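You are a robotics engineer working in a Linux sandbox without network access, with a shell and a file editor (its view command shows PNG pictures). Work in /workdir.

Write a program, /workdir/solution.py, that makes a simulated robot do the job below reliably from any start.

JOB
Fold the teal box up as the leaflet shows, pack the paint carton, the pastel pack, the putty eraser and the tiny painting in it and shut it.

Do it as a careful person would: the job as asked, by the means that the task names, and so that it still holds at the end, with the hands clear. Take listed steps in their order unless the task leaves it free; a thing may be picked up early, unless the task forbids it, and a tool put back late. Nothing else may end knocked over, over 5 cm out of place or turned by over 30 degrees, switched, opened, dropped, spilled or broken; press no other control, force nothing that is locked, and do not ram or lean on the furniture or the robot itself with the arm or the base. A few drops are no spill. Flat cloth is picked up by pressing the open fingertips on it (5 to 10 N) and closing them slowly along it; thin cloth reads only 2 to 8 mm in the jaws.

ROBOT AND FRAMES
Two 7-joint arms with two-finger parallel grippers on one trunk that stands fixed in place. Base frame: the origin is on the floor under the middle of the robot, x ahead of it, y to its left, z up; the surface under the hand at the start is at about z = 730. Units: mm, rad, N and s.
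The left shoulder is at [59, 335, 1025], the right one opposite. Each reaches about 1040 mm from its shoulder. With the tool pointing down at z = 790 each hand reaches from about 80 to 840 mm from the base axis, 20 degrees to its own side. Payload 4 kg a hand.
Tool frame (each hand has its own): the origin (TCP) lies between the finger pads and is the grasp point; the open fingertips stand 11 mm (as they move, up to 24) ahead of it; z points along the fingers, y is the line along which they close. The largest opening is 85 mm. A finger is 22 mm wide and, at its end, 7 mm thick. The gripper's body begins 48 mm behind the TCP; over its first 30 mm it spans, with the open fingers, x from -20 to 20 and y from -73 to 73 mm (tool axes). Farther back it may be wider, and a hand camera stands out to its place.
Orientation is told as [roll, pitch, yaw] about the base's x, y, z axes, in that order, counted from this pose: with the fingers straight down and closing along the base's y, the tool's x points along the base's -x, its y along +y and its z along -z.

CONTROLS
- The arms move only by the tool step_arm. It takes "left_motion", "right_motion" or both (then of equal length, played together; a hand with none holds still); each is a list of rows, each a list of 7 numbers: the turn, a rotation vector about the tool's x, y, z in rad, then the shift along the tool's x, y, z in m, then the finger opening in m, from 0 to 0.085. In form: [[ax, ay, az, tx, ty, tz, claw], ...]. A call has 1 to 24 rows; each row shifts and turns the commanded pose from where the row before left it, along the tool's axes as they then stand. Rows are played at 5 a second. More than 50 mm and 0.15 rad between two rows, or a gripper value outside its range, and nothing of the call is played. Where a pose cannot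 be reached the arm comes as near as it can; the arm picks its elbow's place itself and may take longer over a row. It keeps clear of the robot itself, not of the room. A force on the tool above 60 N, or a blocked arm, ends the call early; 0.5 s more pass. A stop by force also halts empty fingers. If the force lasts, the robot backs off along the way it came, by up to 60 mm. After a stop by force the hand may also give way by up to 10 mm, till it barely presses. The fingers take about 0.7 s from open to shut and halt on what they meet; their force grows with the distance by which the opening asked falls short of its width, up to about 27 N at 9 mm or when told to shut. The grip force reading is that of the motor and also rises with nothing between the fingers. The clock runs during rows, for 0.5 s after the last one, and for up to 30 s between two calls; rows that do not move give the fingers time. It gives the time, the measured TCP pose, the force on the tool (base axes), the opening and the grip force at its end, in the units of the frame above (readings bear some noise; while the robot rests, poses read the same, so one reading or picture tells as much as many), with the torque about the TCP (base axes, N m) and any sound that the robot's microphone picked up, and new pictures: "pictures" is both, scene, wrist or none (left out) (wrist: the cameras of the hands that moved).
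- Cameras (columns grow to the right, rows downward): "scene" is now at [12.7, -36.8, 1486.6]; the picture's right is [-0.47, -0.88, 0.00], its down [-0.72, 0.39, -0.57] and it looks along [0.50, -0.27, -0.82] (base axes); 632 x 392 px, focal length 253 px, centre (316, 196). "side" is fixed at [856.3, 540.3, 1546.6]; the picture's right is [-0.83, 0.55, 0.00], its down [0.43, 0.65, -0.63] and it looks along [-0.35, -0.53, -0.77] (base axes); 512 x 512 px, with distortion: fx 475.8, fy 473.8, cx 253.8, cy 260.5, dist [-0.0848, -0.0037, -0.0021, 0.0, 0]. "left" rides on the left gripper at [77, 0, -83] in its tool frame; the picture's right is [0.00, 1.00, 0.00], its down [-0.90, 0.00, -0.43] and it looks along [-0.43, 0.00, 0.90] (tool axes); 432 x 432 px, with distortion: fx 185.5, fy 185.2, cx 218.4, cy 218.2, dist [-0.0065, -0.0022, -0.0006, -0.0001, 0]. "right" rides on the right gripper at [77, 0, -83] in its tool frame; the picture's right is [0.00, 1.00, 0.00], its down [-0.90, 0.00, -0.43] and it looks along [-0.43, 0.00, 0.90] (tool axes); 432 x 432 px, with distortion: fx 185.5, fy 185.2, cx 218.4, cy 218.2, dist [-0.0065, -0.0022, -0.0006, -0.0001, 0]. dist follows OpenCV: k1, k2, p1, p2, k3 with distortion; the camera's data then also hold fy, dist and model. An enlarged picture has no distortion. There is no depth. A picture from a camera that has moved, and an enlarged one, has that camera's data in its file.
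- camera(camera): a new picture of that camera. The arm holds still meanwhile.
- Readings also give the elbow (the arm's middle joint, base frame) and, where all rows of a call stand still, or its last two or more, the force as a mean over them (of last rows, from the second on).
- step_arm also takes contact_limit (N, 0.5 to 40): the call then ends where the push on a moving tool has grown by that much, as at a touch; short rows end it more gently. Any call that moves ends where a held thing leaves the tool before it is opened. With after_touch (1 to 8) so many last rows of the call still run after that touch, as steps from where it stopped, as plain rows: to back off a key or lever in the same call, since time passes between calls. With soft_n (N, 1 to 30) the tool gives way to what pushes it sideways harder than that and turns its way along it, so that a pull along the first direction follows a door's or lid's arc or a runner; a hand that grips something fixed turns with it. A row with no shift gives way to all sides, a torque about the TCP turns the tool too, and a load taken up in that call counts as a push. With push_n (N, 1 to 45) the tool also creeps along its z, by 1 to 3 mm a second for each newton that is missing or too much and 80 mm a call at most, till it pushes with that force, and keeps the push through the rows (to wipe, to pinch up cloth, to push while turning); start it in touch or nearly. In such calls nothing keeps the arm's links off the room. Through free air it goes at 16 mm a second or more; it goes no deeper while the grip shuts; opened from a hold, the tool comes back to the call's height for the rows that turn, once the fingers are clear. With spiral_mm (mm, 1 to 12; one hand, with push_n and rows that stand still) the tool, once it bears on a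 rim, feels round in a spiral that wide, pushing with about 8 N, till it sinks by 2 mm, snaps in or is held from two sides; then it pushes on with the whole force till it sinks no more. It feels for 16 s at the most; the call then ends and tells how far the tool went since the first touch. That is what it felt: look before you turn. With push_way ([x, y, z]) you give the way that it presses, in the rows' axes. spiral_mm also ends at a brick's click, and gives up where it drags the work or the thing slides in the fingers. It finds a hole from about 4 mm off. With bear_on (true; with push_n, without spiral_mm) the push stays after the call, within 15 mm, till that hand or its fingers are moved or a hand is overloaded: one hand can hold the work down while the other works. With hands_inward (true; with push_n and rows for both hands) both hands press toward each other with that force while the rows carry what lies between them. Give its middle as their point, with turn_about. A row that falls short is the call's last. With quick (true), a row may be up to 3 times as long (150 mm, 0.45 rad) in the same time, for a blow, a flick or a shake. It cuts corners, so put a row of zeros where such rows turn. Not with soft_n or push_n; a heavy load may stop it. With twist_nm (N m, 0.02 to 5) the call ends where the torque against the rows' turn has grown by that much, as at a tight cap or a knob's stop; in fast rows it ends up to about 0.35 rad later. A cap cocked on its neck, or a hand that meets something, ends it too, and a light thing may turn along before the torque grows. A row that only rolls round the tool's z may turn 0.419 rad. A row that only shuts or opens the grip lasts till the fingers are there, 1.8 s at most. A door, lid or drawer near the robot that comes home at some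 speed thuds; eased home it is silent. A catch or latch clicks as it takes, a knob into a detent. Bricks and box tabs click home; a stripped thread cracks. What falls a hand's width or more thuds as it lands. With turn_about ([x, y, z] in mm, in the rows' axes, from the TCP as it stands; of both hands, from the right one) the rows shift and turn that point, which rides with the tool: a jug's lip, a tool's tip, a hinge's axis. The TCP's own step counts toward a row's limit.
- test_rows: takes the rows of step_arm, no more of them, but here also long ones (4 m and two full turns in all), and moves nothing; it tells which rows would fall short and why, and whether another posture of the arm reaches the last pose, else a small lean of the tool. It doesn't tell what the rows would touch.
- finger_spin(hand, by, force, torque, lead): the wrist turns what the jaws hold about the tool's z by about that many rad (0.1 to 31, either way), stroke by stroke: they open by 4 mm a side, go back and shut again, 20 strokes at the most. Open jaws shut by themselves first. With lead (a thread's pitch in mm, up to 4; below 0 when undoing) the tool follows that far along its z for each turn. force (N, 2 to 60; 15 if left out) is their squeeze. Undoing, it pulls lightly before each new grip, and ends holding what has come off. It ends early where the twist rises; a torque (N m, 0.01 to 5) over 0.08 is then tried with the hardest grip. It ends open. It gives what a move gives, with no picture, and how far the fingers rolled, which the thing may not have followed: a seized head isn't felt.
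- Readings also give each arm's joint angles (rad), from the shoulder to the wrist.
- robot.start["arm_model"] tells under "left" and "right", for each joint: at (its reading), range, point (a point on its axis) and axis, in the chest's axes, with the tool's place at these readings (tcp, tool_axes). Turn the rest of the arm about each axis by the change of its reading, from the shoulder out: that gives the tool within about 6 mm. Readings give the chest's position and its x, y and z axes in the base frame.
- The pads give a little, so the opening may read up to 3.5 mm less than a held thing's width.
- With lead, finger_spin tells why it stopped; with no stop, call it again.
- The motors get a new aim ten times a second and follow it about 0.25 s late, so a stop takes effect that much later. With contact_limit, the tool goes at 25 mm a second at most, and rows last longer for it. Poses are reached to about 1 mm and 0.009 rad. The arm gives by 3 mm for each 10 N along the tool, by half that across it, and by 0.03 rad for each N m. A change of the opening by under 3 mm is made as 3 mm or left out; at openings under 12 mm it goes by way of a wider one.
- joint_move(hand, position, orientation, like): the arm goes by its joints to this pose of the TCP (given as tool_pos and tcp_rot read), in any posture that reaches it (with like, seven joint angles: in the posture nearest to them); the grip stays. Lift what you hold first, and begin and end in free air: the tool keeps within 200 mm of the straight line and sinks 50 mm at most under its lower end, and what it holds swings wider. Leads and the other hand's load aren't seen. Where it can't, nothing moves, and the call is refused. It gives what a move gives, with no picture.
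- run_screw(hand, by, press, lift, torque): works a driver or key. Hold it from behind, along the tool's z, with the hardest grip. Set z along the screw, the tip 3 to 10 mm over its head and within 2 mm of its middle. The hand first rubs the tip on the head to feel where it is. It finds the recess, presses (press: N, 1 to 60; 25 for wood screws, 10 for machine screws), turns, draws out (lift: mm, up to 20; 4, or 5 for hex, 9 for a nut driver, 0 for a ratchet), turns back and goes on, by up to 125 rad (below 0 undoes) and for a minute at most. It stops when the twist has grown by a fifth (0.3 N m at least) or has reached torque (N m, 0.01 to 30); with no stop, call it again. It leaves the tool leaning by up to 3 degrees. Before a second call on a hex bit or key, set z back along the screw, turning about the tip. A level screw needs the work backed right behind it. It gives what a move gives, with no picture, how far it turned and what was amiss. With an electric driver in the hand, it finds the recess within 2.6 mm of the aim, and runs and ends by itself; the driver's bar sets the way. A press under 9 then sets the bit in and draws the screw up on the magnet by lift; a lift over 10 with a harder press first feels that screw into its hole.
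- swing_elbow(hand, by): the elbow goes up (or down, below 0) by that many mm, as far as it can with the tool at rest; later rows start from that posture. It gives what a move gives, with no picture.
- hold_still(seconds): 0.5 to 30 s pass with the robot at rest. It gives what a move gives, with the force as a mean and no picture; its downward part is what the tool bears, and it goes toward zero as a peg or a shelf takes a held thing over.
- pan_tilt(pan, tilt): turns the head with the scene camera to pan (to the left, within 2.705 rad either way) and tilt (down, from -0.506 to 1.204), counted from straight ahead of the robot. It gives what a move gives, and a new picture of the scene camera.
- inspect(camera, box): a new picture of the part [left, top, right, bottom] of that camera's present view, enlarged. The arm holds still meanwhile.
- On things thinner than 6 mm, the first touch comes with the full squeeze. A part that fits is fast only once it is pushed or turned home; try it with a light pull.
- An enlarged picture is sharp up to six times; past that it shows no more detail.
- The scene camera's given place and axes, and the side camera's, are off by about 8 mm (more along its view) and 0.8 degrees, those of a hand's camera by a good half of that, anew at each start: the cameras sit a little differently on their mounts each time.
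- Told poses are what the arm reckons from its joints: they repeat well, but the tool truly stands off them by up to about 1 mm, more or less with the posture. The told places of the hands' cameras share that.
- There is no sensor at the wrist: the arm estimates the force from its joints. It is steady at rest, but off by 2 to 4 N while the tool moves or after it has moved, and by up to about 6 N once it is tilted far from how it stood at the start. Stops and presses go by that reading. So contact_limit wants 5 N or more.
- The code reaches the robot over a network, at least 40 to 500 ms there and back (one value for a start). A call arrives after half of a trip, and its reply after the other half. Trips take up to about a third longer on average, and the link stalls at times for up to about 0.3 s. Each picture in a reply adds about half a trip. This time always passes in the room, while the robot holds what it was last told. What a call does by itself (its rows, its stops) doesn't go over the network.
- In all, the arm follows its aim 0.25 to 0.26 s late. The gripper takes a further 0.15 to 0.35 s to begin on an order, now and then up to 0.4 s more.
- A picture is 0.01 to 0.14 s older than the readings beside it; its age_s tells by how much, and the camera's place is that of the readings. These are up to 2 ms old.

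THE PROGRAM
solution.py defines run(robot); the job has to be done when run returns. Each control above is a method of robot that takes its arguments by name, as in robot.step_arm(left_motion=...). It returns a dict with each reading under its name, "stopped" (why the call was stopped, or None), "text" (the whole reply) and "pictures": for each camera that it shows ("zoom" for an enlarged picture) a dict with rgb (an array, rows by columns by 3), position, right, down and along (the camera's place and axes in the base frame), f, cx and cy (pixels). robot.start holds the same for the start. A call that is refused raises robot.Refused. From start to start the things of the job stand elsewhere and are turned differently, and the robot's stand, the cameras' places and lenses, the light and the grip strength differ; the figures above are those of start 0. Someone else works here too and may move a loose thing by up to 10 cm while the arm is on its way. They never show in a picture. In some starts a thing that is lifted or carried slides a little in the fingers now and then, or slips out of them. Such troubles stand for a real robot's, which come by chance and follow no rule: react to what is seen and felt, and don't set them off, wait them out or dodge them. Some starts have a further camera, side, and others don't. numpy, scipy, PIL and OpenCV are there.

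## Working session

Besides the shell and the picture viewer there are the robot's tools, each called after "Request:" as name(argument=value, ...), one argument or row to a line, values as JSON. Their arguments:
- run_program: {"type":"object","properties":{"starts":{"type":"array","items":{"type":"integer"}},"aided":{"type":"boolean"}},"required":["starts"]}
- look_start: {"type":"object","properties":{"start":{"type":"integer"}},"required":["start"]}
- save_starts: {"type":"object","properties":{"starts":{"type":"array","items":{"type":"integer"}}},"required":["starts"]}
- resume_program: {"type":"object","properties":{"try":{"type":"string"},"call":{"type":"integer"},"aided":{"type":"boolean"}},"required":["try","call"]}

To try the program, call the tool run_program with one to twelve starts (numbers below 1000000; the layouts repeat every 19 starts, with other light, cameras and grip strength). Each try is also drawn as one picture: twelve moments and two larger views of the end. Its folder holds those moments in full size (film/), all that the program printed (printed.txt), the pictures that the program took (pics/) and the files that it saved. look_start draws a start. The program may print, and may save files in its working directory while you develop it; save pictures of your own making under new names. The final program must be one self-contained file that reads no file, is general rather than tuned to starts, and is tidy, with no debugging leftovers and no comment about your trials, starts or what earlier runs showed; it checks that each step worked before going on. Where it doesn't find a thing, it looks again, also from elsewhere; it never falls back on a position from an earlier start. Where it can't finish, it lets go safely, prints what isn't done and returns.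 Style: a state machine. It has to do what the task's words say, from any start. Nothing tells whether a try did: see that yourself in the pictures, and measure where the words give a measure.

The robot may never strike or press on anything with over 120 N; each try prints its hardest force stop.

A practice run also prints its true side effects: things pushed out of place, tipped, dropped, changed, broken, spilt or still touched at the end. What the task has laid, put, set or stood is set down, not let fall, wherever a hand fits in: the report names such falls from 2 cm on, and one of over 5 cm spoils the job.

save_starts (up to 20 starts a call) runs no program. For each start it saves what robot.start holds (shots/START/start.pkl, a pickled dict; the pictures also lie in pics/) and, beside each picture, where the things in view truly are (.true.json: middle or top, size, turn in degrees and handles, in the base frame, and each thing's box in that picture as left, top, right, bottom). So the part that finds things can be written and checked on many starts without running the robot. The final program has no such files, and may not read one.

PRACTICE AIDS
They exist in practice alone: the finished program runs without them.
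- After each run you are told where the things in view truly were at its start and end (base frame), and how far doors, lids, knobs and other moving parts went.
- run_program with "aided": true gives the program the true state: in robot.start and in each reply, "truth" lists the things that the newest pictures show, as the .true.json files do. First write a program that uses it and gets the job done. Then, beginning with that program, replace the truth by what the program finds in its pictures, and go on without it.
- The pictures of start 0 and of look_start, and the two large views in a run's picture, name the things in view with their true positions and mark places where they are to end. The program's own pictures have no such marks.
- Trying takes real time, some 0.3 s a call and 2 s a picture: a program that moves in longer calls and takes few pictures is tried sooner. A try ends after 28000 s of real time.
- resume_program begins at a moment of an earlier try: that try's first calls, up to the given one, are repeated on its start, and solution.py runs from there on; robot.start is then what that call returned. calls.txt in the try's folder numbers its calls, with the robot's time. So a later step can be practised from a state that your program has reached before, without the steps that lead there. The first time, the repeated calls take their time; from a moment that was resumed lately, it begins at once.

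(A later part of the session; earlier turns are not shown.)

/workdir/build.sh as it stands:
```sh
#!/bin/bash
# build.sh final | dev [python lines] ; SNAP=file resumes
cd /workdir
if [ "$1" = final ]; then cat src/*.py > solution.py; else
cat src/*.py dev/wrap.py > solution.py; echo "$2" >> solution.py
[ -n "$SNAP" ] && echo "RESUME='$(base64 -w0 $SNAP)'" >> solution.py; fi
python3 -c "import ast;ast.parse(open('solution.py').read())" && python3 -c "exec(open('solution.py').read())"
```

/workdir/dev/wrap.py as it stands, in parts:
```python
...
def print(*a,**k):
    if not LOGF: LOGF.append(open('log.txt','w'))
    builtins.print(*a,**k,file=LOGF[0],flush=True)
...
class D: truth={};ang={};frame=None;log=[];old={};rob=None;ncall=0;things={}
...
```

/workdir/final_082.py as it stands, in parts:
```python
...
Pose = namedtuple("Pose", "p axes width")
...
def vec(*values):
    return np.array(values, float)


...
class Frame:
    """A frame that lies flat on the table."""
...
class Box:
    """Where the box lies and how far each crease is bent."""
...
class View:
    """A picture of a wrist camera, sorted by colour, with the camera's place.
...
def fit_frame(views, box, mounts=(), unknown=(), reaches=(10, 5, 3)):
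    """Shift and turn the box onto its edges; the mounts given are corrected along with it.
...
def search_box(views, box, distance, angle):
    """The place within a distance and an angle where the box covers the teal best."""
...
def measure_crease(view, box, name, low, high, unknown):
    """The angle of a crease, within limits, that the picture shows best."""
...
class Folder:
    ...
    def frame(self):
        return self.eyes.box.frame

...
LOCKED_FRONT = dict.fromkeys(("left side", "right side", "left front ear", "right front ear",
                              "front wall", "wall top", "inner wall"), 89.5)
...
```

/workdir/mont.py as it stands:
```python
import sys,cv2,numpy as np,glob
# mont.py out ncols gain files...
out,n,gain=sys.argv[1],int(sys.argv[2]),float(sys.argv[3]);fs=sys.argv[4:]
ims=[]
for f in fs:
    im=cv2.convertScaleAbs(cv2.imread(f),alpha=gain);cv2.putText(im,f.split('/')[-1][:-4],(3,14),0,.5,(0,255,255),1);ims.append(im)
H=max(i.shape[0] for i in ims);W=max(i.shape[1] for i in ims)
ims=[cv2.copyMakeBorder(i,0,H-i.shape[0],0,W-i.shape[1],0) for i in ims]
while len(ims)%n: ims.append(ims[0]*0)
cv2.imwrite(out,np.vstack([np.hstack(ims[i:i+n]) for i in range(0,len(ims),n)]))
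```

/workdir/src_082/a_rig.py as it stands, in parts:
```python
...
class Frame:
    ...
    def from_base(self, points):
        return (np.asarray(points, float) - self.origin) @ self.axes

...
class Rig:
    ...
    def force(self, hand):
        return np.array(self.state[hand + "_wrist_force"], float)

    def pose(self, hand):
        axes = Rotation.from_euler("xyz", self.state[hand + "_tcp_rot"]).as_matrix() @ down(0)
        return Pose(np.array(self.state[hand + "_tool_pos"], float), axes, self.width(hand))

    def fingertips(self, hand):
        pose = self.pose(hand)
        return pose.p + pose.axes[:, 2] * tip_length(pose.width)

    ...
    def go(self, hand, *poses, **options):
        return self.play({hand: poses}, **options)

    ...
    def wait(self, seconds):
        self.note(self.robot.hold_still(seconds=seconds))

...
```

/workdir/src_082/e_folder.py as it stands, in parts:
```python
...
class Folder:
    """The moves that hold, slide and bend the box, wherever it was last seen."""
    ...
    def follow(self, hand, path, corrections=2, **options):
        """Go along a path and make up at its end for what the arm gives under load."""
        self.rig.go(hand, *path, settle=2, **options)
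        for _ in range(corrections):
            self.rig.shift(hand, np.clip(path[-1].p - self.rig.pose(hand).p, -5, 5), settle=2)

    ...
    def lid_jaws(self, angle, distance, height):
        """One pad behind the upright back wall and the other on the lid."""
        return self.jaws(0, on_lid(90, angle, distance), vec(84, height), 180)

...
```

```bash
cd /workdir; cat src/b_model.py src/c_vision.py
```

```text
# ---------------------------------------------------------------- the box

BOARD = 3.0
Panel = namedtuple("Panel", "parent hinge out outline")
Edges = namedtuple("Edges", "points along outward owner")


def symmetric(*half):
    return [*half, *((-u, v) for u, v in reversed(half))]


def cut_panels():
    """Each panel's parent, a point of its crease, its way outward and its flat outline."""
    panels = {
        "floor": (None, (0, 0), (0, 1), symmetric((101.5, -81.6), (101.5, 81.5))),
        "front wall": ("floor", (0, -81.6), (0, -1), symmetric((103, -129.7), (103, -81.6))),
        "wall top": ("front wall", (0, -129.7), (0, -1),
                     symmetric((98.7, -136.5), (98.7, -129.7))),
        "inner wall": ("wall top", (0, -136.5), (0, -1),
                       symmetric((96.1, -182.3), (98.7, -136.5))),
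        "back wall": ("floor", (0, 81.5), (0, 1), symmetric((103, 81.5), (103, 129.7))),
        "lid": ("back wall", (0, 129.7), (0, 1), symmetric((97.5, 129.7), (97.5, 282.1))),
        "flap": ("lid", (0, 282.1), (0, 1), symmetric((93.4, 282.1), (80.5, 322.3))),
    }
    for side, s in (("left", -1), ("right", 1)):
        parts = {
            "side": ("floor", (101.5, 0), (1, 0),
                     [(101.5, -78.2), (149.5, -78.2), (149.5, 78.2), (101.5, 78.2)]),
            "front ear": (side + " side", (126, -78.2), (0, -1),
                          [(104.5, -138.3), (137.7, -138.3), (147.7, -118.3), (147.7, -78.2),
                           (104.5, -78.2)]),
            "back ear": (side + " side", (126, 78.2), (0, 1),
                         [(104.5, 78.2), (147.7, 78.2), (147.7, 113.3), (137.7, 133.3),
                          (104.5, 133.3)]),
            "wing": ("lid", (97.2, 205), (1, 0),
                     [(97.2, 135), (107, 138.5), (117, 147.2), (125.3, 157.3), (136.9, 180),
                      (136.9, 260.3), (97.2, 276.8)]),
            "tab": ("inner wall", (57, -182.3), (0, -1),
                    [(41, -185.3), (73, -185.3), (74, -182.3), (40, -182.3)]),
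        }
        for part, (parent, hinge, out, outline) in parts.items():
            panels[side + " " + part] = (parent, (s * hinge[0], hinge[1]), (s * out[0], out[1]),
                                         [(s * u, v) for u, v in outline[::s]])
    return {name: Panel(parent, vec(*hinge, BOARD / 2), vec(*out, 0), np.array(outline, float))
            for name, (parent, hinge, out, outline) in panels.items()}


PANELS = cut_panels()


def span(name):
    """How far a panel reaches out from its crease."""
    panel = PANELS[name]
    return ((panel.outline - panel.hinge[:2]) @ panel.out[:2]).max()


def family(names):
    """The numbers of these panels and of all that hang on them."""
    names = set(names)
    for name, panel in PANELS.items():
        if panel.parent in names:
            names.add(name)
    return [number for number, name in enumerate(PANELS) if name in names]


def inside(outline, points):
    """Which points lie within a convex outline that runs counterclockwise."""
    side = np.roll(outline, -1, axis=0) - outline
    to = points[:, None, :2] - outline
    return (side[:, 0] * to[..., 1] - side[:, 1] * to[..., 0] >= 0).all(axis=1)


def on_blank(points):
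    return np.any([inside(panel.outline, points) for panel in PANELS.values()], axis=0)


def panel_edges(spacing=5):
    """Points along the edges of the flat panels, in the middle of the board."""
    rows = []
    for index, panel in enumerate(PANELS.values()):
        for a, b in zip(panel.outline, np.roll(panel.outline, -1, axis=0)):
            length = np.linalg.norm(b - a)
            du, dv = (b - a) / length
            count = int(length / spacing)
            for part in (np.arange(count) + 0.5) / max(count, 1):
                rows.append([*(a + part * (b - a)), BOARD / 2, du, dv, 0, dv, -du, 0, index])
    rows = np.array(rows)
    return Edges(rows[:, :3], rows[:, 3:6], rows[:, 6:9], rows[:, 9].astype(int))


EDGES = panel_edges()
CUT = ~on_blank(EDGES.points + 0.5 * EDGES.outward)
GRID = np.stack(np.meshgrid(np.arange(-168, 170, 16), np.arange(-200, 345, 16), BOARD / 2),
                axis=-1).reshape(-1, 3)


class Box:
    """Where the box lies and how far each crease is bent."""

    def __init__(self, frame, angles=None):
        self.frame = frame
        self.angles = {**dict.fromkeys(PANELS, 0.0), **(angles or {})}
        self.placing = {None: (frame.axes, frame.origin)}
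        for name, panel in PANELS.items():
            axes, origin = self.placing[panel.parent]
            bend = turn(np.cross(panel.out, Z), self.angles[name])
            self.placing[name] = (axes @ bend, origin + axes @ (panel.hinge - bend @ panel.hinge))

    def bent(self, angles):
        return Box(self.frame, {**self.angles, **angles})

    def placed(self, frame):
        return Box(frame, self.angles)

    def to_base(self, name, points):
        axes, origin = self.placing[name]
        return origin + np.asarray(points, float) @ axes.T

    def tip(self, name, point, axes, width):
        """The pose with the middle of the fingertips at a point of a panel, told as if flat."""
        axes = self.placing[name][0] @ axes
        return Pose(self.to_base(name, point) - axes[:, 2] * tip_length(width), axes, width)

    def face_edges(self, eye):
        """The edges in the base frame, on the face of each panel that the eye sees."""
        axes, origin = (np.array(x)[EDGES.owner] for x in zip(*map(self.placing.get, PANELS)))
        points, along, outward = (np.einsum("nij,nj->ni", axes, x) for x in EDGES[:3])
        points += origin
        normal = axes[:, :, 2]
        facing = np.sign(np.sum(normal * (eye - points), axis=1, keepdims=True))
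        return Edges(points + normal * facing * BOARD / 2, along, outward, EDGES.owner)

    def crossings(self, eye, points):
        """For each panel, where the rays from the eye through the points meet it.

        The result is a share of the way to the point, or infinite for a miss.
        """
        shares = []
        for name, panel in PANELS.items():
            axes, origin = self.placing[name]
            start, ray = (eye - origin) @ axes, (points - eye) @ axes
            share = (BOARD / 2 - start[2]) / np.where(np.abs(ray[:, 2]) < 1e-9, 1e-9, ray[:, 2])
            hit = inside(panel.outline, start + share[:, None] * ray) & (share > 0)
            shares.append(np.where(hit, share, np.inf))
        return np.array(shares)

    def surface(self):
        """Points spread over all the panels, in the base frame."""
        return np.vstack([self.to_base(name, GRID[inside(panel.outline, GRID)])
                          for name, panel in PANELS.items()])


# ---------------------------------------------------------------- seeing

def sample(image, pixels, outside=0.0):
    """The image's values at fractional pixel places."""
    return ndimage.map_coordinates(image, [pixels[..., 1], pixels[..., 0]], order=1, cval=outside)


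def ramp(value, low, high):
    return np.clip((value - low) / (high - low), 0, 1)


WOOD_TINT = vec(-0.26, -0.35)
TEAL_TINT = vec(0.62, -0.04)


class View:
    """A picture of a wrist camera, sorted by colour, with the camera's place.

    The camera's colour cast is read anew off the table wherever enough of it shows.
    """

    def __init__(self, picture, tool, mount, cast):
        self.camera = picture
        self.tool_axes = tool.axes
        self.mount = mount
        rgb = picture["rgb"].astype(np.float32)
        rows, columns = np.indices(rgb.shape[:2])
        between_fingers = (np.abs(columns - picture["cx"]) < 0.7 * tool.width) & (rows < 340)
        self.clear = ((rows < 240) | between_fingers).astype(np.float32)

        # Colour is judged by the ratios green / red and blue / green, which shade leaves alone.
        logs = np.log(cv2.GaussianBlur(rgb, (0, 0), 0.7) + 6)
        tint = np.diff(logs, axis=2)
        woody = ((np.abs(tint - WOOD_TINT) < 0.35).all(axis=2) & (tint.sum(axis=2) < -0.27)
                 & (self.clear > 0))
        if woody.sum() > 3000:
            cast[:] = np.median(tint[woody], axis=0) - WOOD_TINT
        tint -= cast
        green, blue = tint[..., 0], tint[..., 1]
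        off_wood = np.linalg.norm((tint - WOOD_TINT) / (0.1, 0.15), axis=2)
        self.wood = ramp(off_wood, 1.7, 1.0) * self.clear
        self.teal = ramp(green, 0.12, 0.32) * ramp(np.abs(blue + 0.03), 0.25, 0.15) * self.clear
        self.hues = {"red": ramp(green - blue, -0.15, -0.35) * ramp(green, -0.15, -0.3),
                     "yellow": ramp(green - blue, 0.25, 0.5) * ramp(green, 0, -0.1),
                     "blue": ramp(blue, 0.1, 0.3),
                     "green": ramp(green, 0.05, 0.15) * ramp(blue, 0.05, 0)}
        off_teal = np.linalg.norm((tint - TEAL_TINT) / (0.2, 0.08), axis=2)
        apart = np.maximum(np.minimum(off_wood, off_teal) - 0.8, 0)
        apart /= np.maximum(ndimage.maximum_filter(apart, 5), 1)
        self.thing = ndimage.grey_opening(ndimage.grey_closing(apart, 4), 3)
        self.card = rgb[..., 1] - 0.77 * rgb[..., 0]

    def eye(self):
        return self.camera["position"] + self.tool_axes @ self.mount[3:]

    def project(self, points, mount=None):
        """Pixel places of base points. The mount is the camera's true turn and shift."""
        camera, tool = self.camera, self.tool_axes
        mount = self.mount if mount is None else mount
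        told = np.array([camera["right"], camera["down"], camera["along"]]).T
        axes = Rotation.from_rotvec(tool @ mount[:3], degrees=True).as_matrix() @ told
        local = (points - camera["position"] - tool @ mount[3:]) @ axes
        depth = np.maximum(local[..., 2], 1)
        x, y = (np.clip(local[..., i] / depth, -2, 2) for i in (0, 1))
        k1, k2, p1, p2, k3 = camera.get("dist", np.zeros(5))
        r2 = x * x + y * y
        gain = 1 + r2 * (k1 + r2 * (k2 + r2 * k3))
        x, y = (x * gain + 2 * p1 * x * y + p2 * (r2 + 2 * x * x),
                y * gain + 2 * p2 * x * y + p1 * (r2 + 2 * y * y))
        return np.stack([camera["cx"] + x * camera["f"],
                         camera["cy"] + y * camera.get("fy", camera["f"])], axis=-1)

    def at(self, image, points):
        return sample(image, self.project(points))

    def edges_in_sight(self, box, owners):
        """Where the teal of these panels should end in the picture: at the outline or at a cut.

        Returns the points, their pixel places and the way off the panel in the picture.
        """
        eye = self.eye()
        chosen = np.isin(EDGES.owner, owners)
        points, along, outward, owner = (x[chosen] for x in box.face_edges(eye))
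        pixels = self.project(points)
        along = self.project(points + along) - pixels
        normals = along[:, ::-1] * (1, -1) / (np.linalg.norm(along, axis=1, keepdims=True) + 1e-9)
        scale = np.sum((self.project(points + outward) - pixels) * normals, axis=1)
        normals *= np.sign(scale)[:, None]
        shares = box.crossings(eye, points)
        shares[owner, np.arange(len(points))] = np.inf
        beyond = points + outward * (3 / np.maximum(np.abs(scale), 0.1))[:, None]
        outline = np.isinf(box.crossings(eye, beyond)).all(axis=0)
        cut = CUT[chosen] & (np.sum(outward * (eye - points), axis=1) > 0.3 * (eye - points)[:, 2])
        seen = ((outline | cut) & (shares.min(axis=0) > 0.999) & (np.abs(scale) > 0.05)
                & (np.linalg.norm(along, axis=1) > 0.15)
                & (sample(self.clear, pixels + 3 * normals) > 0.99)
                & (sample(self.clear, pixels - 3 * normals) > 0.99))
        return points[seen], pixels[seen], normals[seen]


Matches = namedtuple("Matches", "view points normals found expected")


def match_edges(view, box, reach, owners):
    """Pair the model's edges with the nearest places where teal ends in the picture."""
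    points, pixels, normals = view.edges_in_sight(box, owners)
    offsets = np.arange(-reach - 3, reach + 3.01, 0.5)
    lines = pixels[:, None] + offsets[:, None] * normals[:, None]
    fall = -ndimage.gaussian_filter1d(sample(view.card, lines, np.nan), 1.5, axis=1, order=1)
    teal = sample(view.teal, lines)
    fall = np.nan_to_num(fall)[:, 5:-5]
    score = (fall * teal[:, :-10] * (1 - teal[:, 10:] * 0.5))[:, 1:-1]
    best = score.argmax(axis=1) + 1
    row = np.arange(len(best))
    before, peak, after = (fall[row, best + i] for i in (-1, 0, 1))
    fine = np.clip((after - before) / (2 * np.maximum(2 * peak - before - after, 1e-3)), -1, 1)
    found = pixels + (offsets[best + 5] + 0.5 * fine)[:, None] * normals
    good = score.max(axis=1, initial=0) > 2
    uncovered = sample(np.maximum(view.teal, view.wood), pixels - 2 * normals) > 0.5
    return Matches(view, box.frame.from_base(points[good]), normals[good], found[good],
                   int(np.sum(uncovered | good)))


def misfit(matches, frame, mount=None):
    pixels = matches.view.project(frame.to_base(matches.points), mount)
    return np.sum((pixels - matches.found) * matches.normals, axis=1)


def fit_frame(views, box, mounts=(), unknown=(), reaches=(10, 5, 3)):
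    """Shift and turn the box onto its edges; the mounts given are corrected along with it.

    Panels at an unknown angle are left out. Returns the box and the share of
    its edges that the pictures bear out.
    """
    owners = np.setdiff1d(EDGES.owner, family(unknown))
    spread = np.tile([0.5, 0.5, 0.5, 5, 5, 5], len(mounts))
    for reach in reaches:
        matches = [match_edges(view, box, reach, owners) for view in views]

        def residuals(x):
            frame = box.frame.moved(*x[:3])
            trial = {id(mount): x[3 + 6 * i:9 + 6 * i] for i, mount in enumerate(mounts)}
            errors = np.hstack([misfit(m, frame, trial.get(id(m.view.mount))) for m in matches])
            damped = np.sign(errors) * reach / 5 * np.sqrt(np.log1p((5 * errors / reach) ** 2))
            return np.concatenate([damped, x[:3] / 30, x[3:] / spread / 2])

        x = optimize.least_squares(residuals, np.concatenate([np.zeros(3), *mounts]),
                                   max_nfev=30).x
        box = box.placed(box.frame.moved(*x[:3]))
        for i, mount in enumerate(mounts):
            mount[:] = x[3 + 6 * i:9 + 6 * i]
    agreeing = sum(np.sum(np.abs(misfit(m, box.frame)) < 1.2) for m in matches)
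    return box, agreeing / max(40, sum(m.expected for m in matches))


def best_frame(frame, score, rounds):
    """Search ever finer grids of shifts and turns; score(frame, shifts) rates many at once."""
    for distance, step, angle, swing in rounds:
        shifts = np.arange(-distance, distance + step / 2, step)
        shifts = np.stack(np.meshgrid(shifts, shifts, 0), axis=-1).reshape(-1, 1, 3)
        trials = []
        for dyaw in np.arange(-angle, angle + swing / 2, swing):
            scores = score(frame.moved(dyaw=dyaw), shifts)
            trials.append((scores.max(), *shifts[scores.argmax(), 0, :2], dyaw))
        value, *change = max(trials)
        frame = frame.moved(*change)
    return frame, value


def search_box(views, box, distance, angle):
    """The place within a distance and an angle where the box covers the teal best."""
    on = box.surface()
    around = box.frame.to_base(GRID)
    around = around[np.isinf(box.crossings(views[0].eye(), around)).all(axis=0)]
    points = box.frame.from_base(np.vstack([on, around]))
    weights = np.r_[np.ones(len(on)), -np.ones(len(around))]
    evidence = [cv2.GaussianBlur(view.teal - view.clear / 2, (0, 0), 2) for view in views]

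    def score(frame, shifts):
        moved = frame.to_base(points) + shifts
        return sum(view.at(image, moved) for view, image in zip(views, evidence)) @ weights

    return box.placed(best_frame(box.frame, score, [(distance, 20, angle, 10), (18, 6, 9, 3)])[0])


def edge_evidence(view, box, owners):
    """Counts for the edges of these panels that the picture shows, against those it lacks."""
    _, pixels, normals = view.edges_in_sight(box, owners)
    within, beyond = (sample(view.card, pixels + k * normals) for k in (-1.2, 1.2))
    fall = np.clip((within - beyond) / np.maximum(within, 15), 0, 1)
    return np.sum(fall * sample(view.teal, pixels - 2 * normals) - 0.15)


def measure_crease(view, box, name, low, high, unknown):
    """The angle of a crease, within limits, that the picture shows best."""
    owners = np.setdiff1d(family([name]), family(unknown))

    def evidence(angle):
        return edge_evidence(view, box.bent({name: angle}), owners)

    best = max(np.arange(low, high + 1, 2.0), key=evidence)
    return max(best + np.arange(-1.5, 2, 0.5), key=evidence)


# ---------------------------------------------------------------- the things to pack

# The fingers close along the side grip_side, which leaves them room in the thing's slot.
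Thing = namedtuple("Thing", "size hues grip_side slot")
THINGS = {
    "paint carton": Thing((95, 28, 20), ["red"], 1, (-56, 1.5, 90)),
    "pastel pack": Thing((75, 48, 18), ["blue"], 1, (0, -18, 90)),
    "putty eraser": Thing((45, 34, 17), ["yellow"], 0, (0, 44, 0)),
    "tiny painting": Thing((70, 50, 17), ["red", "green"], 0, (56, 1.5, 90)),
}


def rim(size, spacing=6):
    """Points round a rectangle about the origin, and the way outward at each."""
    points, normals = [], []
    for across, along in ((0, 1), (1, 0)):
        count = int(size[along] / spacing)
        for sign in (-1, 1):
            normal = sign * np.eye(3)[across]
            for part in (np.arange(count) + 0.5) / count - 0.5:
                points.append(normal * size[across] / 2 + np.eye(3)[along] * part * size[along])
                normals.append(normal)
    return np.array(points), np.array(normals)


def fit_thing(view, thing, frame, angle=90):
    """The place near a frame where the thing's outline and colours fit, and how well."""
    points, normals = rim(thing.size)
    top = Z * thing.size[2]
    skin = np.vstack([points + top / 2, points - normals + top, 0.6 * points[::2] + top,
                      0.2 * points[::4] + top])
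    pixel = np.linalg.norm(view.eye() - frame.origin) / view.camera["f"]

    def outline_fit(frame, shifts, gap=2.2 * pixel):
        # The outline runs along the foot of the sides in sight and the top of the others.
        hidden = np.sum(normals * (frame.from_base(view.eye()) - points), axis=1) < 0
        outline = points + hidden[:, None] * top
        within, beyond = (view.project(frame.to_base(outline + k * normals) + shifts)
                          for k in (-gap, gap))
        return np.mean((sample(view.thing, within) - sample(view.thing, beyond))
                       * sample(view.clear, beyond), axis=1)

    def whole_fit(frame, shifts, gap=max(4, 3 * pixel)):
        value = outline_fit(frame, shifts, gap)
        pixels = view.project(frame.to_base(skin) + shifts)
        for hue, image in view.hues.items():
            share = sample(image, pixels).mean(axis=1)
            if hue in thing.hues:
                value *= ramp(share, 0, 0.08)
            elif hue != "green":
                value *= ramp(share, 0.3, 0.05)
        return value

    frame, _ = best_frame(frame, whole_fit, [(35, 5, angle, 9)])
    frame, _ = best_frame(frame, outline_fit, [(7.5, 1.5, 8, 2), (1, 0.5, 2, 0.5)])
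    return frame, whole_fit(frame, np.zeros((1, 1, 3)), 3 * pixel)[0]


def find_thing(view, thing, cells):
    """The best place for the thing among the cells of a grid, and how well it fits there."""
    top = cells + Z * thing.size[2]
    likely = np.prod([ndimage.gaussian_filter(view.at(view.hues[hue] * view.clear, top), 3)
                      for hue in thing.hues], axis=0)
    peaks = (likely == ndimage.maximum_filter(likely, 9)) & (likely > 0.05 ** len(thing.hues))
    seeds = cells[peaks][np.argsort(-likely[peaks])[:4]]
    fits = [fit_thing(view, thing, Frame(x, y, 0, z)) for x, y, z in seeds]
    return max(fits, key=lambda fit: fit[1], default=(None, 0))
```

```bash
cd /workdir; cat runs/083_start961/pics/491_right.json | head -40; cat > dev/chk961.py <<'E'
import json,sys
exec(open('/workdir/final_082.py').read())
def load(n):
    d=json.load(open(f'/workdir/runs/083_start961/pics/{n}_right.json'))
    d={k:(np.array(v) if isinstance(v,list) else v) for k,v in d.items()}
    d['rgb']=cv2.imread(f'/workdir/runs/083_start961/pics/{n}_right.png')[...,::-1].copy()
    cam=np.array([d['right'],d['down'],d['along']]).T
    ct=np.array([[0,1,0],[-.9,0,-.43],[-.43,0,.9]]).T
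    ax=cam@np.linalg.inv(ct)
    return View(d,Pose(vec(0,0,0),ax,85),np.zeros(6),np.zeros(2))
base={**LOCKED_FRONT,'left back ear':89,'right back ear':89,'left wing':88,'right wing':85,'flap':45}
for n,ang in ((479,{'back wall':43,'lid':12}),(491,{'back wall':90,'lid':60}),(510,{'back wall':47,'lid':20}),(514,{'back wall':47,'lid':20})):
    v=load(n); b=Box(Frame(380,80,-11,730),{**base,**ang})
    b=search_box([v],b,120,20); b,s=fit_frame([v],b,unknown=('back wall',))
    print(n,b.frame.origin.round(1),round(b.frame.yaw,1),round(s,2),[measure_crease(v,b,k,lo,hi,[]) for k,lo,hi in(('back wall',20,95),('lid',0,95))])
E
python3 dev/chk961.py; python3 mont.py pics/m961b.png 4 1.0 $(ls runs/083_start961/film/* | tail -4); ls runs/083_start961/film
```

```text
{"position": [368.2, -27.4, 1058.2], "right": [-0.2075, -0.9783, -0.0027], "down": [-0.8822, 0.1859, 0.4328], "along": [-0.4229, 0.0922, -0.9015], "f": 185.5, "cx": 218.4, "cy": 218.2, "fy": 185.2, "dist": [-0.0065, -0.0022, -0.0006, -0.0001, 0], "model": "radial", "age_s": 0.074}479 [379.6 122.8 730. ] -11.4 0.73 [np.float64(41.5), np.float64(10.0)]
491 [357.5  82.5 730. ] -12.9 0.81 [np.float64(90.0), np.float64(43.0)]
510 [352.7   5.  730. ] -12.0 0.67 [np.float64(45.5), np.float64(19.5)]
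514 [352.4   6.4 730. ] -11.8 0.71 [np.float64(45.0), np.float64(16.0)]
00_0s.png
01_44s.png
02_86s.png
03_125s.png
04_184s.png
05_278s.png
06_358s.png
07_519s.png
08_718s.png
09_889s.png
10_1044s.png
11_1201s.png
```

```bash
cd /workdir; for f in runs/08[0-4]_*/log.txt; do echo -n "$(dirname $f | cut -c6-) "; grep -A1 "roll_lid #" $f | tr '\n' ' ' | sed 's/el[-0-9]* //g; s/  */ /g' | cut -c1-260; echo; done; grep -n "FROM_FRONT\|FROM_BACK\|FROM_CORNER" src/d_room.py | head
```

```text
080_start152  roll_lid #435 l [ 0.3 48.1 58.1] F[1.4 2.7 1.9] w82 | r [ 0.9 -93.3 39. ] F[-0. -3.5 -2.6] w0 | BW=90 LBE=90 LID=69 [-1.3 -0.2] #440 sh 0.90 mv [-2.4 -1.9] err [-1.1 -1. ] 0.0 | | LID 70/69 

081_start171  roll_lid #453 l [-0.6 47.6 58. ] F[0.7 0. 1.7] w81 | r [ 0.5 -93.3 38.7] F[ 0.6 -3.6 1.3] w0 | BW=90 LID=70 [-1.3 -0. ] #458 sh 0.91 mv [-1.6 0.1] err [-0.5 0.4] -0.3 | | LID 70/70 

081_start172  roll_lid #435 l [ 0.2 48.4 58.8] F[-0.4 3.2 0.7] w84 | r [ 0.4 -94. 38.2] F[-0.1 -2.1 -0.8] w0 | RBE=90 LID=64 [-1. -0.9] #440 sh 0.80 mv [ 0.6 -7.7] err [1.3 2.8] -0.2 | LID=66 | LID 68/66 

081_start174  roll_lid #434 l [ 0.4 47.7 58.5] F[ 0.4 0.6 -0.6] w84 | r [ 0.3 -95. 38.1] F[ 2.4 -3.3 1. ] w0 | BW=90 LID=64 WT=87 IW=92 [-0.3 -2.9] #439 sh 0.81 mv [-1.1 -9.9] err [-0.6 3.1] 0.1 | LID=66 | LID 66/66 

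081_start178  roll_lid #419 l [-0.2 47.7 58.4] F[0.2 3.2 2.7] w83 | r [ 0.2 -93.4 38.1] F[ 2.7 -4.5 -0.9] w0 | LBE=91 IW=91 WT=88 LID=64 [ 0.9 -0.7] #424 sh 0.90 mv [ -1. -11.] err [-1.6 0.4] 0.2 | LID=67 | LID 68/67 

081_start179  roll_lid #424 l [-0.2 48.3 59.1] F[0.1 2.1 1.5] w83 | r [ -0.1 -93.8 38.1] F[-0.1 -1.4 1.2] w0 | BW=90 LID=64 [ 0.2 -1.5] #429 sh 0.92 mv [-0.6 -7.6] err [-0.8 1.1] -0.1 | LID=67 | LID 68/67 

081_start180  roll_lid #426 l [-0.5 48.1 57.5] F[-1.5 1.4 3.4] w82 | r [ -0.6 -93.6 37.8] F[ 0.6 -4.6 1.6] w0 | BW=90 WT=87 IW=92 LID=69 [-1.1 -0.8] #431 sh 0.89 mv [-1.3 -1.9] err [-0.1 -0.9] -0.2 | | LID 70/69 

081_start181  roll_lid #410 l [-0.6 48.1 57.9] F[-1.3 2.3 2.2] w82 | r [ 0.1 -92.9 38.1] F[ 2.5 -1.2 0.8] w0 | BW=90 LID=69 RBE=90 [-1.2 -0.5] #415 sh 0.86 mv [-2.1 -1.9] err [-1.4 0.2] -0.0 | | LID 69/69 

082_start176  roll_lid #412 l [-0.1 46.9 59. ] F[-2. 4.4 0.3] w84 | r [ 0.2 -94.4 38. ] F[-0.1 -3.6 1.1] w0 | BW=90 LID=64 [-0.5 -1.4] #417 sh 0.92 mv [ -1.5 -11.3] err [-0.6 -0.2] 0.1 | LWg=87 LID=67 | LID 68/67 

082_start183  roll_lid #434 l [-0. 47.7 58.7] F[2.3 3.2 2.4] w82 | r [ 0.2 -94.6 38. ] F[-2.3 -5.2 -0.1] w0 | BW=90 LID=61 LBE=90 [-0.4 -1.8] #439 sh 0.80 mv [ -1.3 -14.5] err [-0.7 2. ] 0.6 | LID=65 | LID 65/65 

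082_start184  roll_lid #415 l [ 0.2 47.3 58.5] F[-1.6 1.4 -0.4] w82 | r [ 0. -93. 37.8] F[-0.4 -2.7 0.8] w0 | BW=90 LID=69 [0. 0.1] #420 sh 0.89 mv [-0.7 -1.4] err [-0.8 0.4] 0.1 | | LID 70/69 

082_start185  roll_lid #428 l [-0.5 47.5 59. ] F[0.3 2. 1.3] w83 | r [ -0.4 -92.8 37.9] F[-1.4 -5.4 -0.4] w0 | BW=90 WT=88 RBE=90 IW=91 LID=65 [-1.2 -0.1] #433 sh 0.89 mv [-0.7 -6.5] err [0.2 2.3] 0.3 | LID=67 | LID 66/67 

082_start186  roll_lid #417 l [ 0.2 48.8 59.4] F[0.9 3.7 0.5] w83 | r [ 1. -94.1 38.8] F[ 1.3 -2.6 0.4] w0 | BW=90 LID=62 [ 0.3 -2.2] #422 sh 0.76 mv [-0.1 -9.2] err [0. 5.] -0.5 | LID=64 LWg=87 | LID 66/64 

082_start187  roll_lid #414 l [-0.4 48.1 58.4] F[-1.5 2.2 -0.4] w83 | r [ 0.5 -92.6 38. ] F[ 1.2 -1.9 -1.7] w0 | BW=90 LID=68 [-1.4 -0.8] #419 sh 0.83 mv [-1.5 -2.6] err [-0.4 1.9] -0.1 | RWg=87 | LID 68/68 

082_start188  roll_lid #427 l [-0.3 48. 58.9] F[-0. 1.6 1.8] w83 | r [ 0.8 -93.7 38.3] F[ 1.2 -4.4 0.9] w0 | BW=91 WT=87 IW=92 LID=63 [ 0.9 -1.8] #432 sh 0.82 mv [-0.3 -9.1] err [-1. 4.1] -0.0 | LID=66 | LID 66/66 

082_start189  roll_lid #417 l [ 0.2 48.2 58. ] F[1.6 2.9 1.8] w82 | r [ 0.4 -93.4 38.6] F[-0.4 -1. -1.9] w0 | BW=90 LID=69 RBE=90 [-0.6 -0.5] #422 sh 0.85 mv [-1.5 -0.9] err [-1.1 0.6] 0.4 | | LID 70/69 

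084_start961  roll_lid #443 l [-0.1 48.7 59.4] F[ 1.2 -0.2 1.9] w84 | r [ 0.7 -94.4 38.5] F[-0.8 -2.9 0.8] w0 | WT=87 IW=92 RBE=91 LID=63 [-0.8 -1.7] #448 sh 0.85 mv [-0.3 -8.1] err [0.5 4.1] -0.3 | LID=65 LWg=87 | LID 66/65 

13:FROM_FRONT = turn(X, 25) @ down(90)
14:FROM_BACK = turn(X, -35) @ down(90)
15:FROM_CORNER = turn(X + Y, -25) @ down(45)
82:                        (L, frame.tip((-35, -25, 110), FROM_CORNER)),
```

```bash
cd /workdir; cat src/d_room.py src/e_packer.py; ls runs/084_start961/snap* | tail -5
```

```text
# ---------------------------------------------------------------- the room on the table

CELL = 5
CELLS = np.stack(np.meshgrid(np.arange(100.0, 1000, CELL), np.arange(-720, 680, CELL), 0,
                             indexing="ij"), axis=-1)[:, :, 0]
BLANK = np.vstack([EDGES.points[CUT][::3], GRID[on_blank(GRID)][::2]])
BLANK_MIDDLE = vec(0, 70, 0)
BULGES = [vec(x, y, 0) for x in range(-120, 121, 20) for y in range(-120, 121, 20)]

# How a hand leans while it presses the box down.
FROM_FRONT = turn(X, 25) @ down(90)
FROM_BACK = turn(X, -35) @ down(90)
FROM_CORNER = turn(X + Y, -25) @ down(45)

# Where the fingertips and the hands pass while they fold, in the box frame.
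FINGER_ROOM = np.array([*((u, v, 0) for u in (-175, 175) for v in range(-130, 240, 20)),
                        *((u, v, 0) for u in range(-20, 70, 20) for v in (-215, 360))])
HAND_ROOM = np.array([*((u, v, 0) for u in (-200, 200) for v in range(-120, 60, 20)),
                      *((u, v, 0) for u in (-185, 185) for v in range(170, 260, 20)),
                      *((u, v, 0) for u in range(-90, 140, 20) for v in (-270, 420))])

# Pairs of points on opposite edges of the blank, each with its way outward.
EDGE_PAIRS = [((vec(0, 322.3, 0), Y), (vec(0, -182.3, 0), -Y)),
              *(((vec(149.5, v, 0), X), (vec(-149.5, v, 0), -X)) for v in (60, -60)),
              ((vec(136.9, 220, 0), X), (vec(-136.9, 220, 0), -X))]
Contact = namedtuple("Contact", "point out axes")

# The middles and sizes of the walls of the open box; the last one takes in the lid.
WALLS = [(-101.5, 0, 3, 163), (101.5, 0, 3, 163), (0, -78, 203, 10), (0, 177, 203, 200)]
Grasp = namedtuple("Grasp", "side point axes")


def distance_from(frame, size, points):
    """How far points lie outside the footprint of a thing."""
    return np.max(np.abs(frame.from_base(points)[..., :2]) - np.array(size[:2]) / 2, axis=-1)


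def contact_pose(hand, frame, contact, gap, height):
    """The pose that holds the shut fingertips at a gap from an edge of the blank."""
    axes = frame.axes.T @ leaned(hand, frame.tip(contact.point, contact.axes)).axes
    return frame.tip(contact.point + contact.out * (lead(axes, -contact.out) + gap)
                     + Z * (lead(axes, -Z) + height), axes)


class Room:
    """How far each place on the table is from what stands in the way."""

    def __init__(self, views, box, things):
        cells = CELLS + Z * box.frame.origin[2]
        bare = np.max([view.at(view.wood, cells) for view in views], axis=0) > 0.6
        blank = on_blank(box.frame.from_base(cells.reshape(-1, 3))).reshape(bare.shape)
        free = ndimage.binary_closing(ndimage.binary_opening(bare, iterations=2) | blank,
                                      iterations=2)
        self.edge = CELLS[int(np.median(free.argmax(axis=0)[free.any(axis=0)])), 0, 0]
        free |= (CELLS[..., 0] > 150) & (CELLS[..., 0] < self.edge + 20)
        low = np.zeros_like(free)
        for name, frame in things.items():
            low |= distance_from(frame, THINGS[name].size, cells) < 25
        tall = ndimage.binary_opening(~free & ~low, iterations=2)
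        self.from_any, self.from_tall = (
            CELL * (ndimage.distance_transform_edt(~x) - ndimage.distance_transform_edt(x))
            for x in (~free, tall))

    @staticmethod
    def crowding(distances, points, wanted):
        """By how much the nearest of the points lacks the wanted distance."""
        cells = (points - CELLS[0, 0])[..., 1::-1] / CELL
        return max(0, wanted - sample(distances, cells).min())

    def hand_crowding(self, pose, wanted):
        return self.crowding(self.from_tall, pose.p + HAND_OUTLINE @ pose.axes.T, wanted)

    def work_place(self, height):
        """The place for the blank with the most room for folding, within both arms' reach."""
        def cost(frame):
            x, y, _ = frame.origin
            near_wing = frame.tip((-150, 205, 0), down(0))
            extremes = [(L, leaned(L, near_wing, frame.axes[:, 0])),
                        (L, frame.tip((175, 0, 0), down(90))),
                        (L, frame.tip((-35, -25, 110), FROM_CORNER)),
                        (R, frame.tip((131, -100, 0), down(90))),
                        (R, frame.tip((35, 215, 0), turn(X, 40) @ down(90)))]
            return (self.crowding(self.from_any, frame.to_base(np.vstack([BLANK, FINGER_ROOM])), 15)
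                    + self.crowding(self.from_tall, frame.to_base(HAND_ROOM), 15)
                    + 3 * max(0, -min(reach_margin(*extreme) for extreme in extremes))
                    + 0.1 * max(0, -reach_margin(L, near_wing))
                    + 2 * max(0, self.edge + 115 - x) + 0.05 * max(0, self.edge + 170 - x)
                    + 0.03 * np.hypot(x - 475, y - 70) + 0.3 * abs(frame.yaw))

        return min((Frame(x, y, yaw, height) for x in range(370, 600, 10)
                    for y in range(-20, 200, 10) for yaw in (-10, 0, 10)), key=cost)

    def way(self, start, goal):
        """Frames from one place of the blank to another, curving round what is in the way."""
        first, last = start.to_base(BLANK_MIDDLE), goal.to_base(BLANK_MIDDLE)

        def frames(bulge):
            for part in np.linspace(0, 1, 17):
                yaw = start.yaw + part * wrap(goal.yaw - start.yaw)
                middle = first + part * (last - first) + 4 * part * (1 - part) * bulge
                x, y, z = middle - turn(Z, yaw) @ BLANK_MIDDLE
                yield Frame(x, y, yaw, z)

        def cost(bulge):
            return np.linalg.norm(bulge) / 5 + sum(
                self.crowding(self.from_any, frame.to_base(BLANK), 20)
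                + max(0, self.edge + 70 - frame.to_base(BLANK_MIDDLE)[0])
                for frame in frames(bulge))

        return list(frames(min(BULGES, key=cost)))

    def route(self, hand, start, goal):
        """Poses between two others that take a hand round what stands tall."""
        yaws = [hand_yaw(hand, pose.axes) for pose in (start, goal)]

        def poses(bulge):
            for part in np.linspace(0, 1, 9)[1:-1]:
                yield Pose(start.p + part * (goal.p - start.p) + 4 * part * (1 - part) * bulge,
                           down(np.interp(part, [0, 1], yaws)), goal.width)

        def cost(bulge):
            return np.linalg.norm(bulge) / 5 + sum(self.hand_crowding(x, 15) for x in poses(bulge))

        return [leaned(hand, pose) for pose in poses(min(BULGES, key=cost))]

    def troubles(self, hand, contact, frames):
        """For each frame, by how much a hand at this contact lacks room or reach."""
        low, high = YAW_RANGE[hand]
        first = hand_yaw(hand, frames[0].axes @ contact.axes)
        for frame in frames:
            pose = contact_pose(hand, frame, contact, 10, 0)
            yaw = first + frame.yaw - frames[0].yaw
            yield max(self.crowding(self.from_any, pose.p[None], 16), self.hand_crowding(pose, 0),
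                      -10 * reach_margin(hand, pose), 10 * (low - yaw), 10 * (yaw - high))

    def best_hold(self, frames):
        """The contacts of both hands that take the blank farthest, and the frames they serve."""
        holds = []
        for pair in EDGE_PAIRS:
            for left, right in (pair, pair[::-1]):
                trouble = [max(0, 10 * (60 - (frame.axes @ (left[0] - right[0]))[1]))
                           for frame in frames]
                contacts = {}
                for hand, edge in ((L, left), (R, right)):
                    options = [Contact(*edge, down(yaw)) for yaw in (90, 180, 0, 270)]
                    troubles = [list(self.troubles(hand, x, frames)) for x in options]
                    best = np.argmin(np.sum(troubles, axis=1))
                    contacts[hand], trouble = options[best], np.maximum(trouble, troubles[best])
                holds.append((contacts, np.maximum.accumulate(trouble)))
        for tolerance in (1, 10, 25):
            contacts, trouble = max(holds, key=lambda hold: np.sum(hold[1] < tolerance))
            if trouble[4] < tolerance:
                return contacts, frames[:np.sum(trouble < tolerance)]
        raise GiveUp("there is no room to take hold of the blank")

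    def best_grasp(self, name, things, box):
        """The way to take a thing that leaves the fingers most room among the others."""
        thing, frame = THINGS[name], things[name]
        obstacles = [(other, THINGS[key].size) for key, other in things.items() if key != name]
        obstacles += [(box.frame.within(u, v, 0), size) for u, v, *size in WALLS]

        def cost(grasp):
            width = thing.size[grasp.side]
            pose = frame.tip(grasp.point, grasp.axes, width)
            fingers = pose.p + np.array([(x, sign * (width / 2 + y), 0) for x in (-11, 0, 11)
                                         for y in (8, 14, 20) for sign in (-1, 1)]) @ pose.axes.T
            gap = min(distance_from(*obstacle, fingers).min() for obstacle in obstacles)
            yaw = hand_yaw(R, pose.axes)
            return (3 * max(0, 5 - gap) + self.hand_crowding(pose, 15)
                    + 0.2 * np.linalg.norm(grasp.point) + 10 * max(0, abs(yaw - 180) - 155)
                    + 0.02 * abs(yaw - 135) + 25 * (grasp.side != thing.grip_side))

        return min((Grasp(side, offset * np.eye(3)[1 - side], down(90 - 90 * side + flip))
                    for side in (0, 1) for flip in (0, 180) for offset in range(-24, 25, 6)
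                    if thing.size[side] <= 75 and abs(offset) <= thing.size[1 - side] / 2 - 15),
                   key=cost)


# ---------------------------------------------------------------- handling the things

OVER_THINGS = 35
OVER_WALLS = 68
OVER_ALL = 280


class Packer:
    """The moves of the right hand that take a thing up and set it down."""

    def __init__(self, rig, eyes):
        self.rig = rig
        self.eyes = eyes
        self.name = None
        self.side = None
        self.held = None

    @property
    def width(self):
        return THINGS[self.name].size[self.side]

    def hover(self, name, grasp):
        """Look at a thing from just above it."""
        frame = self.eyes.things[name]
        pose = frame.tip(grasp.point + 100 * Z, grasp.axes, 85)
        far = np.linalg.norm((pose.p - self.rig.aim[R].p)[:2]) > 150
        self.rig.travel(R, leaned(R, pose), frame.origin[2] + far * OVER_ALL)
        return self.eyes.view(R)

    def take(self, name, grasp):
        """Close the fingers on a thing. False if they did not get it."""
        rig, frame = self.rig, self.eyes.things[name]
        self.name, self.side = name, grasp.side
        pose = leaned(R, frame.tip(grasp.point + 6 * Z, grasp.axes, self.width), limit=8)
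        rig.travel(R, Pose(pose.p + 55 * Z, pose.axes, min(85, self.width + 16)),
                   frame.origin[2] + 100)
        if rig.shift(R, -55 * Z, settle=1, contact_limit=8):
            rig.shift(R, 3 * Z)
        rig.grip(R, self.width - 18, settle=4)
        if not -11 < rig.width(R) - self.width < 4:
            self.leave()
            return False
        aim = rig.aim[R]
        self.held = Pose(frame.from_base(aim.p), frame.axes.T @ aim.axes, aim.width)
        rig.carrying = True
        return True

    def carry(self, place):
        """Bring the thing over a place before the box: low, unless it has walls to clear."""
        _, v, z = self.eyes.box.frame.from_base(self.carried().origin)
        height = OVER_THINGS if v < -140 else OVER_WALLS
        self.rig.shift(R, (height - z) * Z, step=15)
        goal = self.over(place, height)
        self.rig.go(R, *self.eyes.room.route(R, self.rig.aim[R], goal), goal, settle=2)

    def leave(self):
        self.rig.carrying = False
        self.rig.grip(R, min(85, self.width + 10), settle=4)
        self.rig.shift(R, 90 * Z, step=15)

    def carried(self):
        """Where the thing in the hand is."""
        pose = self.rig.pose(R)
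        axes = pose.axes @ self.held.axes.T
        x, y, z = pose.p - axes @ self.held.p
        return Frame(x, y, np.degrees(np.arctan2(axes[1, 0], axes[0, 0])), z)

    def under_hand(self):
        """Where the thing would lie had it dropped straight down."""
        frame = self.carried()
        return Frame(*frame.origin[:2], frame.yaw, self.eyes.box.frame.origin[2])

    def over(self, place, height):
        """The pose that holds the thing above a place, whichever way round suits the wrist."""
        poses = [Pose(frame.to_base(self.held.p + height * Z), frame.axes @ self.held.axes,
                      self.held.width) for frame in (place, place.moved(dyaw=180))]
        return min(poses, key=lambda pose: abs(hand_yaw(R, pose.axes) - 135))

    def check_grip(self):
        """See how far the thing lies off the middle of the fingers, and allow for it."""
        expected = self.carried()
        seen, fit = fit_thing(self.eyes.view(R), THINGS[self.name], expected, 0)
        offset = expected.from_base(seen.origin)
        if fit > 0.25 and abs(offset[self.side]) < 7:
            self.held = self.held._replace(p=self.held.p - offset * np.eye(3)[1 - self.side])

    def set_down(self, place):
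        """Lower the thing until it bears. False, and still holding it, if it is caught high."""
        rig = self.rig
        if not rig.go(R, self.over(place, 30), step=5, settle=0, contact_limit=8):
            lowest = self.over(place, 0)
            tips = lowest.p[2] + lowest.axes[2, 2] * tip_length(self.width)
            rig.go(R, self.over(place, place.origin[2] + BOARD - tips), step=3, contact_limit=6)
        if self.carried().origin[2] - place.origin[2] > 17:
            rig.go(R, self.over(place, OVER_WALLS), step=15)
            return False
        self.eyes.things[self.name] = place
        self.leave()
        return True
runs/084_start961/snap_0419_pick.bin
runs/084_start961/snap_0424_put.bin
runs/084_start961/snap_0432_pack.bin
runs/084_start961/snap_0434_shut.bin
runs/084_start961/snap_0469_done.bin
```

```bash
cd /workdir; cat > dev/exp_roll.py <<'E'

def peek(s,tag):
    D.rob.camera(camera='scene');t=D.truth
    g=lambda n,k:(s.frame.from_base(t[n][k])[1:] if n in t else None)
    p=s.rig.pose(L);tip=s.rig.fingertips(L)
    pads=[s.frame.from_base(tip+k*p.axes[:,1]*p.width/2)[1:] for k in(-1,1)]
    print(f'\n {tag}: bwpiv',g('teal box back wall','pivot'),'fwpiv',g('teal box front wall','pivot'),'lidpiv',g('teal box lid','pivot'),'c',g('teal box','centre'),f"BW {D.ang['back wall']:.0f} LID {D.ang['lid']:.0f}",'pads',*pads,'FL',(s.rig.force(L)@s.frame.axes)[1:],'FR',(s.rig.force(R)@s.frame.axes)[1:],end='')
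def roll_lid(s):
    peek(s,'pre')
    for st in STAGES:
        s.rig.go(L,s.lid_jaws(*st),step=4,swing=3,settle=1);peek(s,st)
    s.follow(L,[s.lid_jaws(*st)],1);peek(s,'fol')
_lf=Folder.leave_front
def leave_front(s):
    _lf(s);peek(s,'left');s.rig.wait(5);peek(s,'5s')
Folder.roll_lid=roll_lid;Folder.leave_front=leave_front
PEEK=[]
E
SNAP=runs/084_start961/snap_0434_shut.bin ./build.sh dev "$(cat dev/exp_roll.py)
STAGES=((25, 42, 38), (40, 41, 36), (50, 40, 36), (60, 40, 38), (63,50,39),(66, 60, 40),(70, 75, 40))"
```

```text
(no output)
```

Request:
resume_program(
  try="084_start961",
  call=434,
  aided=true,
)

```text
start 961: the program ran to its end; ended at 1191 s after 51 calls; force stops 1, the hardest at 71 N; side effects: none; picture: runs/085_start961/film.png
truly, at the start (base frame, mm): teal box middle [397.0, 15.0, 731.0], turned -2.0 degrees; paint carton middle [353.0, -354.0, 740.0], turned -177.0 degrees; teal box inside top [397.0, 17.0, 733.0], turned -2.0 degrees; pastel pack middle [300.0, -237.0, 739.0], turned 62.0 degrees; putty eraser middle [406.0, -223.0, 738.0], turned -170.0 degrees; tiny painting middle [624.0, -404.0, 738.0], turned 60.0 degrees; teal box front wall middle [393.0, -91.0, 731.0], turned to -0.0 degrees (shut 90.0, open 0.0); teal box wall top middle [392.0, -118.0, 731.0], turned to -0.0 degrees (shut 90.0, open 0.0); teal box left side middle [271.0, 20.0, 731.0], turned to 0.0 degrees (shut 90.0, open 0.0); teal box left front ear middle [268.0, -88.0, 731.0], turned to -0.0 degrees (shut 90.0, open 0.0); teal box inner wall middle [391.0, -145.0, 731.0], turned to -0.0 degrees (shut 90.0, open 0.0); teal box back wall middle [401.0, 121.0, 731.0], turned to -0.0 degrees (shut 90.0, open 0.0);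 teal box right side middle [523.0, 10.0, 731.0], turned to 0.0 degrees (shut 90.0, open 0.0); teal box right front ear middle [518.0, -97.0, 731.0], turned to -0.0 degrees (shut 90.0, open 0.0); teal box left back ear middle [276.0, 125.0, 731.0], turned to 0.0 degrees (shut 90.0, open 0.0); teal box right back ear middle [526.0, 115.0, 731.0], turned to 0.0 degrees (shut 90.0, open 0.0)
truly, at the end (base frame, mm): teal box middle [383.0, 112.0, 731.0], turned -11.0 degrees; paint carton middle [328.0, 122.0, 743.0], turned 79.0 degrees; teal box inside top [383.0, 114.0, 733.0], turned -11.0 degrees; pastel pack middle [380.0, 89.0, 742.0], turned 79.0 degrees; putty eraser middle [390.0, 155.0, 741.0], turned 168.0 degrees; tiny painting middle [439.0, 101.0, 741.0], turned 78.0 degrees; teal box wall top middle [367.0, 35.0, 780.0], turned to 87.0 degrees (shut 90.0, open 0.0); teal box right front ear middle [438.0, 21.0, 756.0], turned to 89.6 degrees (shut 90.0, open 0.0); teal box front wall middle [367.0, 32.0, 756.0], turned to 89.4 degrees (shut 90.0, open 0.0); teal box inner wall middle [368.0, 39.0, 756.0], turned to 92.1 degrees (shut 90.0, open 0.0); teal box lid flap middle [369.0, 43.0, 757.0], turned to 86.1 degrees (shut 90.0, open 0.0); teal box left front ear middle [296.0, 50.0, 756.0], turned to 89.6 degrees (shut 90.0, open 0.0); box leaflet middle [679.0, -93.0, 863.0], turned -94.0 degrees; teal box lid middle [384.0, 119.0, 778.0], turned to 93.5 degrees (shut 90.0, open 0.0); teal box right side middle [482.0, 92.0, 756.0], turned to 89.9 degrees (shut 90.0, open 0.0); teal box right lid wing middle [479.0, 97.0, 760.0], turned to 90.3 degrees (shut 90.0, open 0.0)
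truly, parts that move: teal box front wall turns from 90 (shut) to 0 (open) degrees: -0 at the start, -0.1 to 90.7 on the way, 89.4 at the end; teal box wall top turns from 90 (shut) to 0 (open) degrees: -0 at the start, -0 to 90.3 on the way, 87 at the end; teal box left side turns from 90 (shut) to 0 (open) degrees: 0 at the start, 0 to 145.9 on the way, 89.2 at the end; teal box left front ear turns from 90 (shut) to 0 (open) degrees: -0 at the start, -27.5 to 144.7 on the way, 89.6 at the end; teal box inner wall turns from 90 (shut) to 0 (open) degrees: -0 at the start, -0 to 124.6 on the way, 92.1 at the end; teal box back wall turns from 90 (shut) to 0 (open) degrees: -0 at the start, -0.4 to 90.7 on the way, 87.4 at the end; teal box right side turns from 90 (shut) to 0 (open) degrees: 0 at the start, 0 to 142.9 on the way, 89.9 at the end; teal box right front ear turns from 90 (shut) to 0 (open) degrees: -0 at the start, -19.1 to 144 on the way, 89.6 at the end
END done #485 t1191 FW=89 WT=87 LS=89 LFE=90 IW=92 BW=87 RS=90 RFE=90 LBE=90 RBE=89 FL=86 RWg=90 LID=94 LWg=87 | survey1 place2 sides5 front_ears3 front_wall3 roll1 tabs1 back_ears3 flap2 back_wall2 wing_room1 wings5 pack7 pick7 put6 shut1 | stops 0
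```

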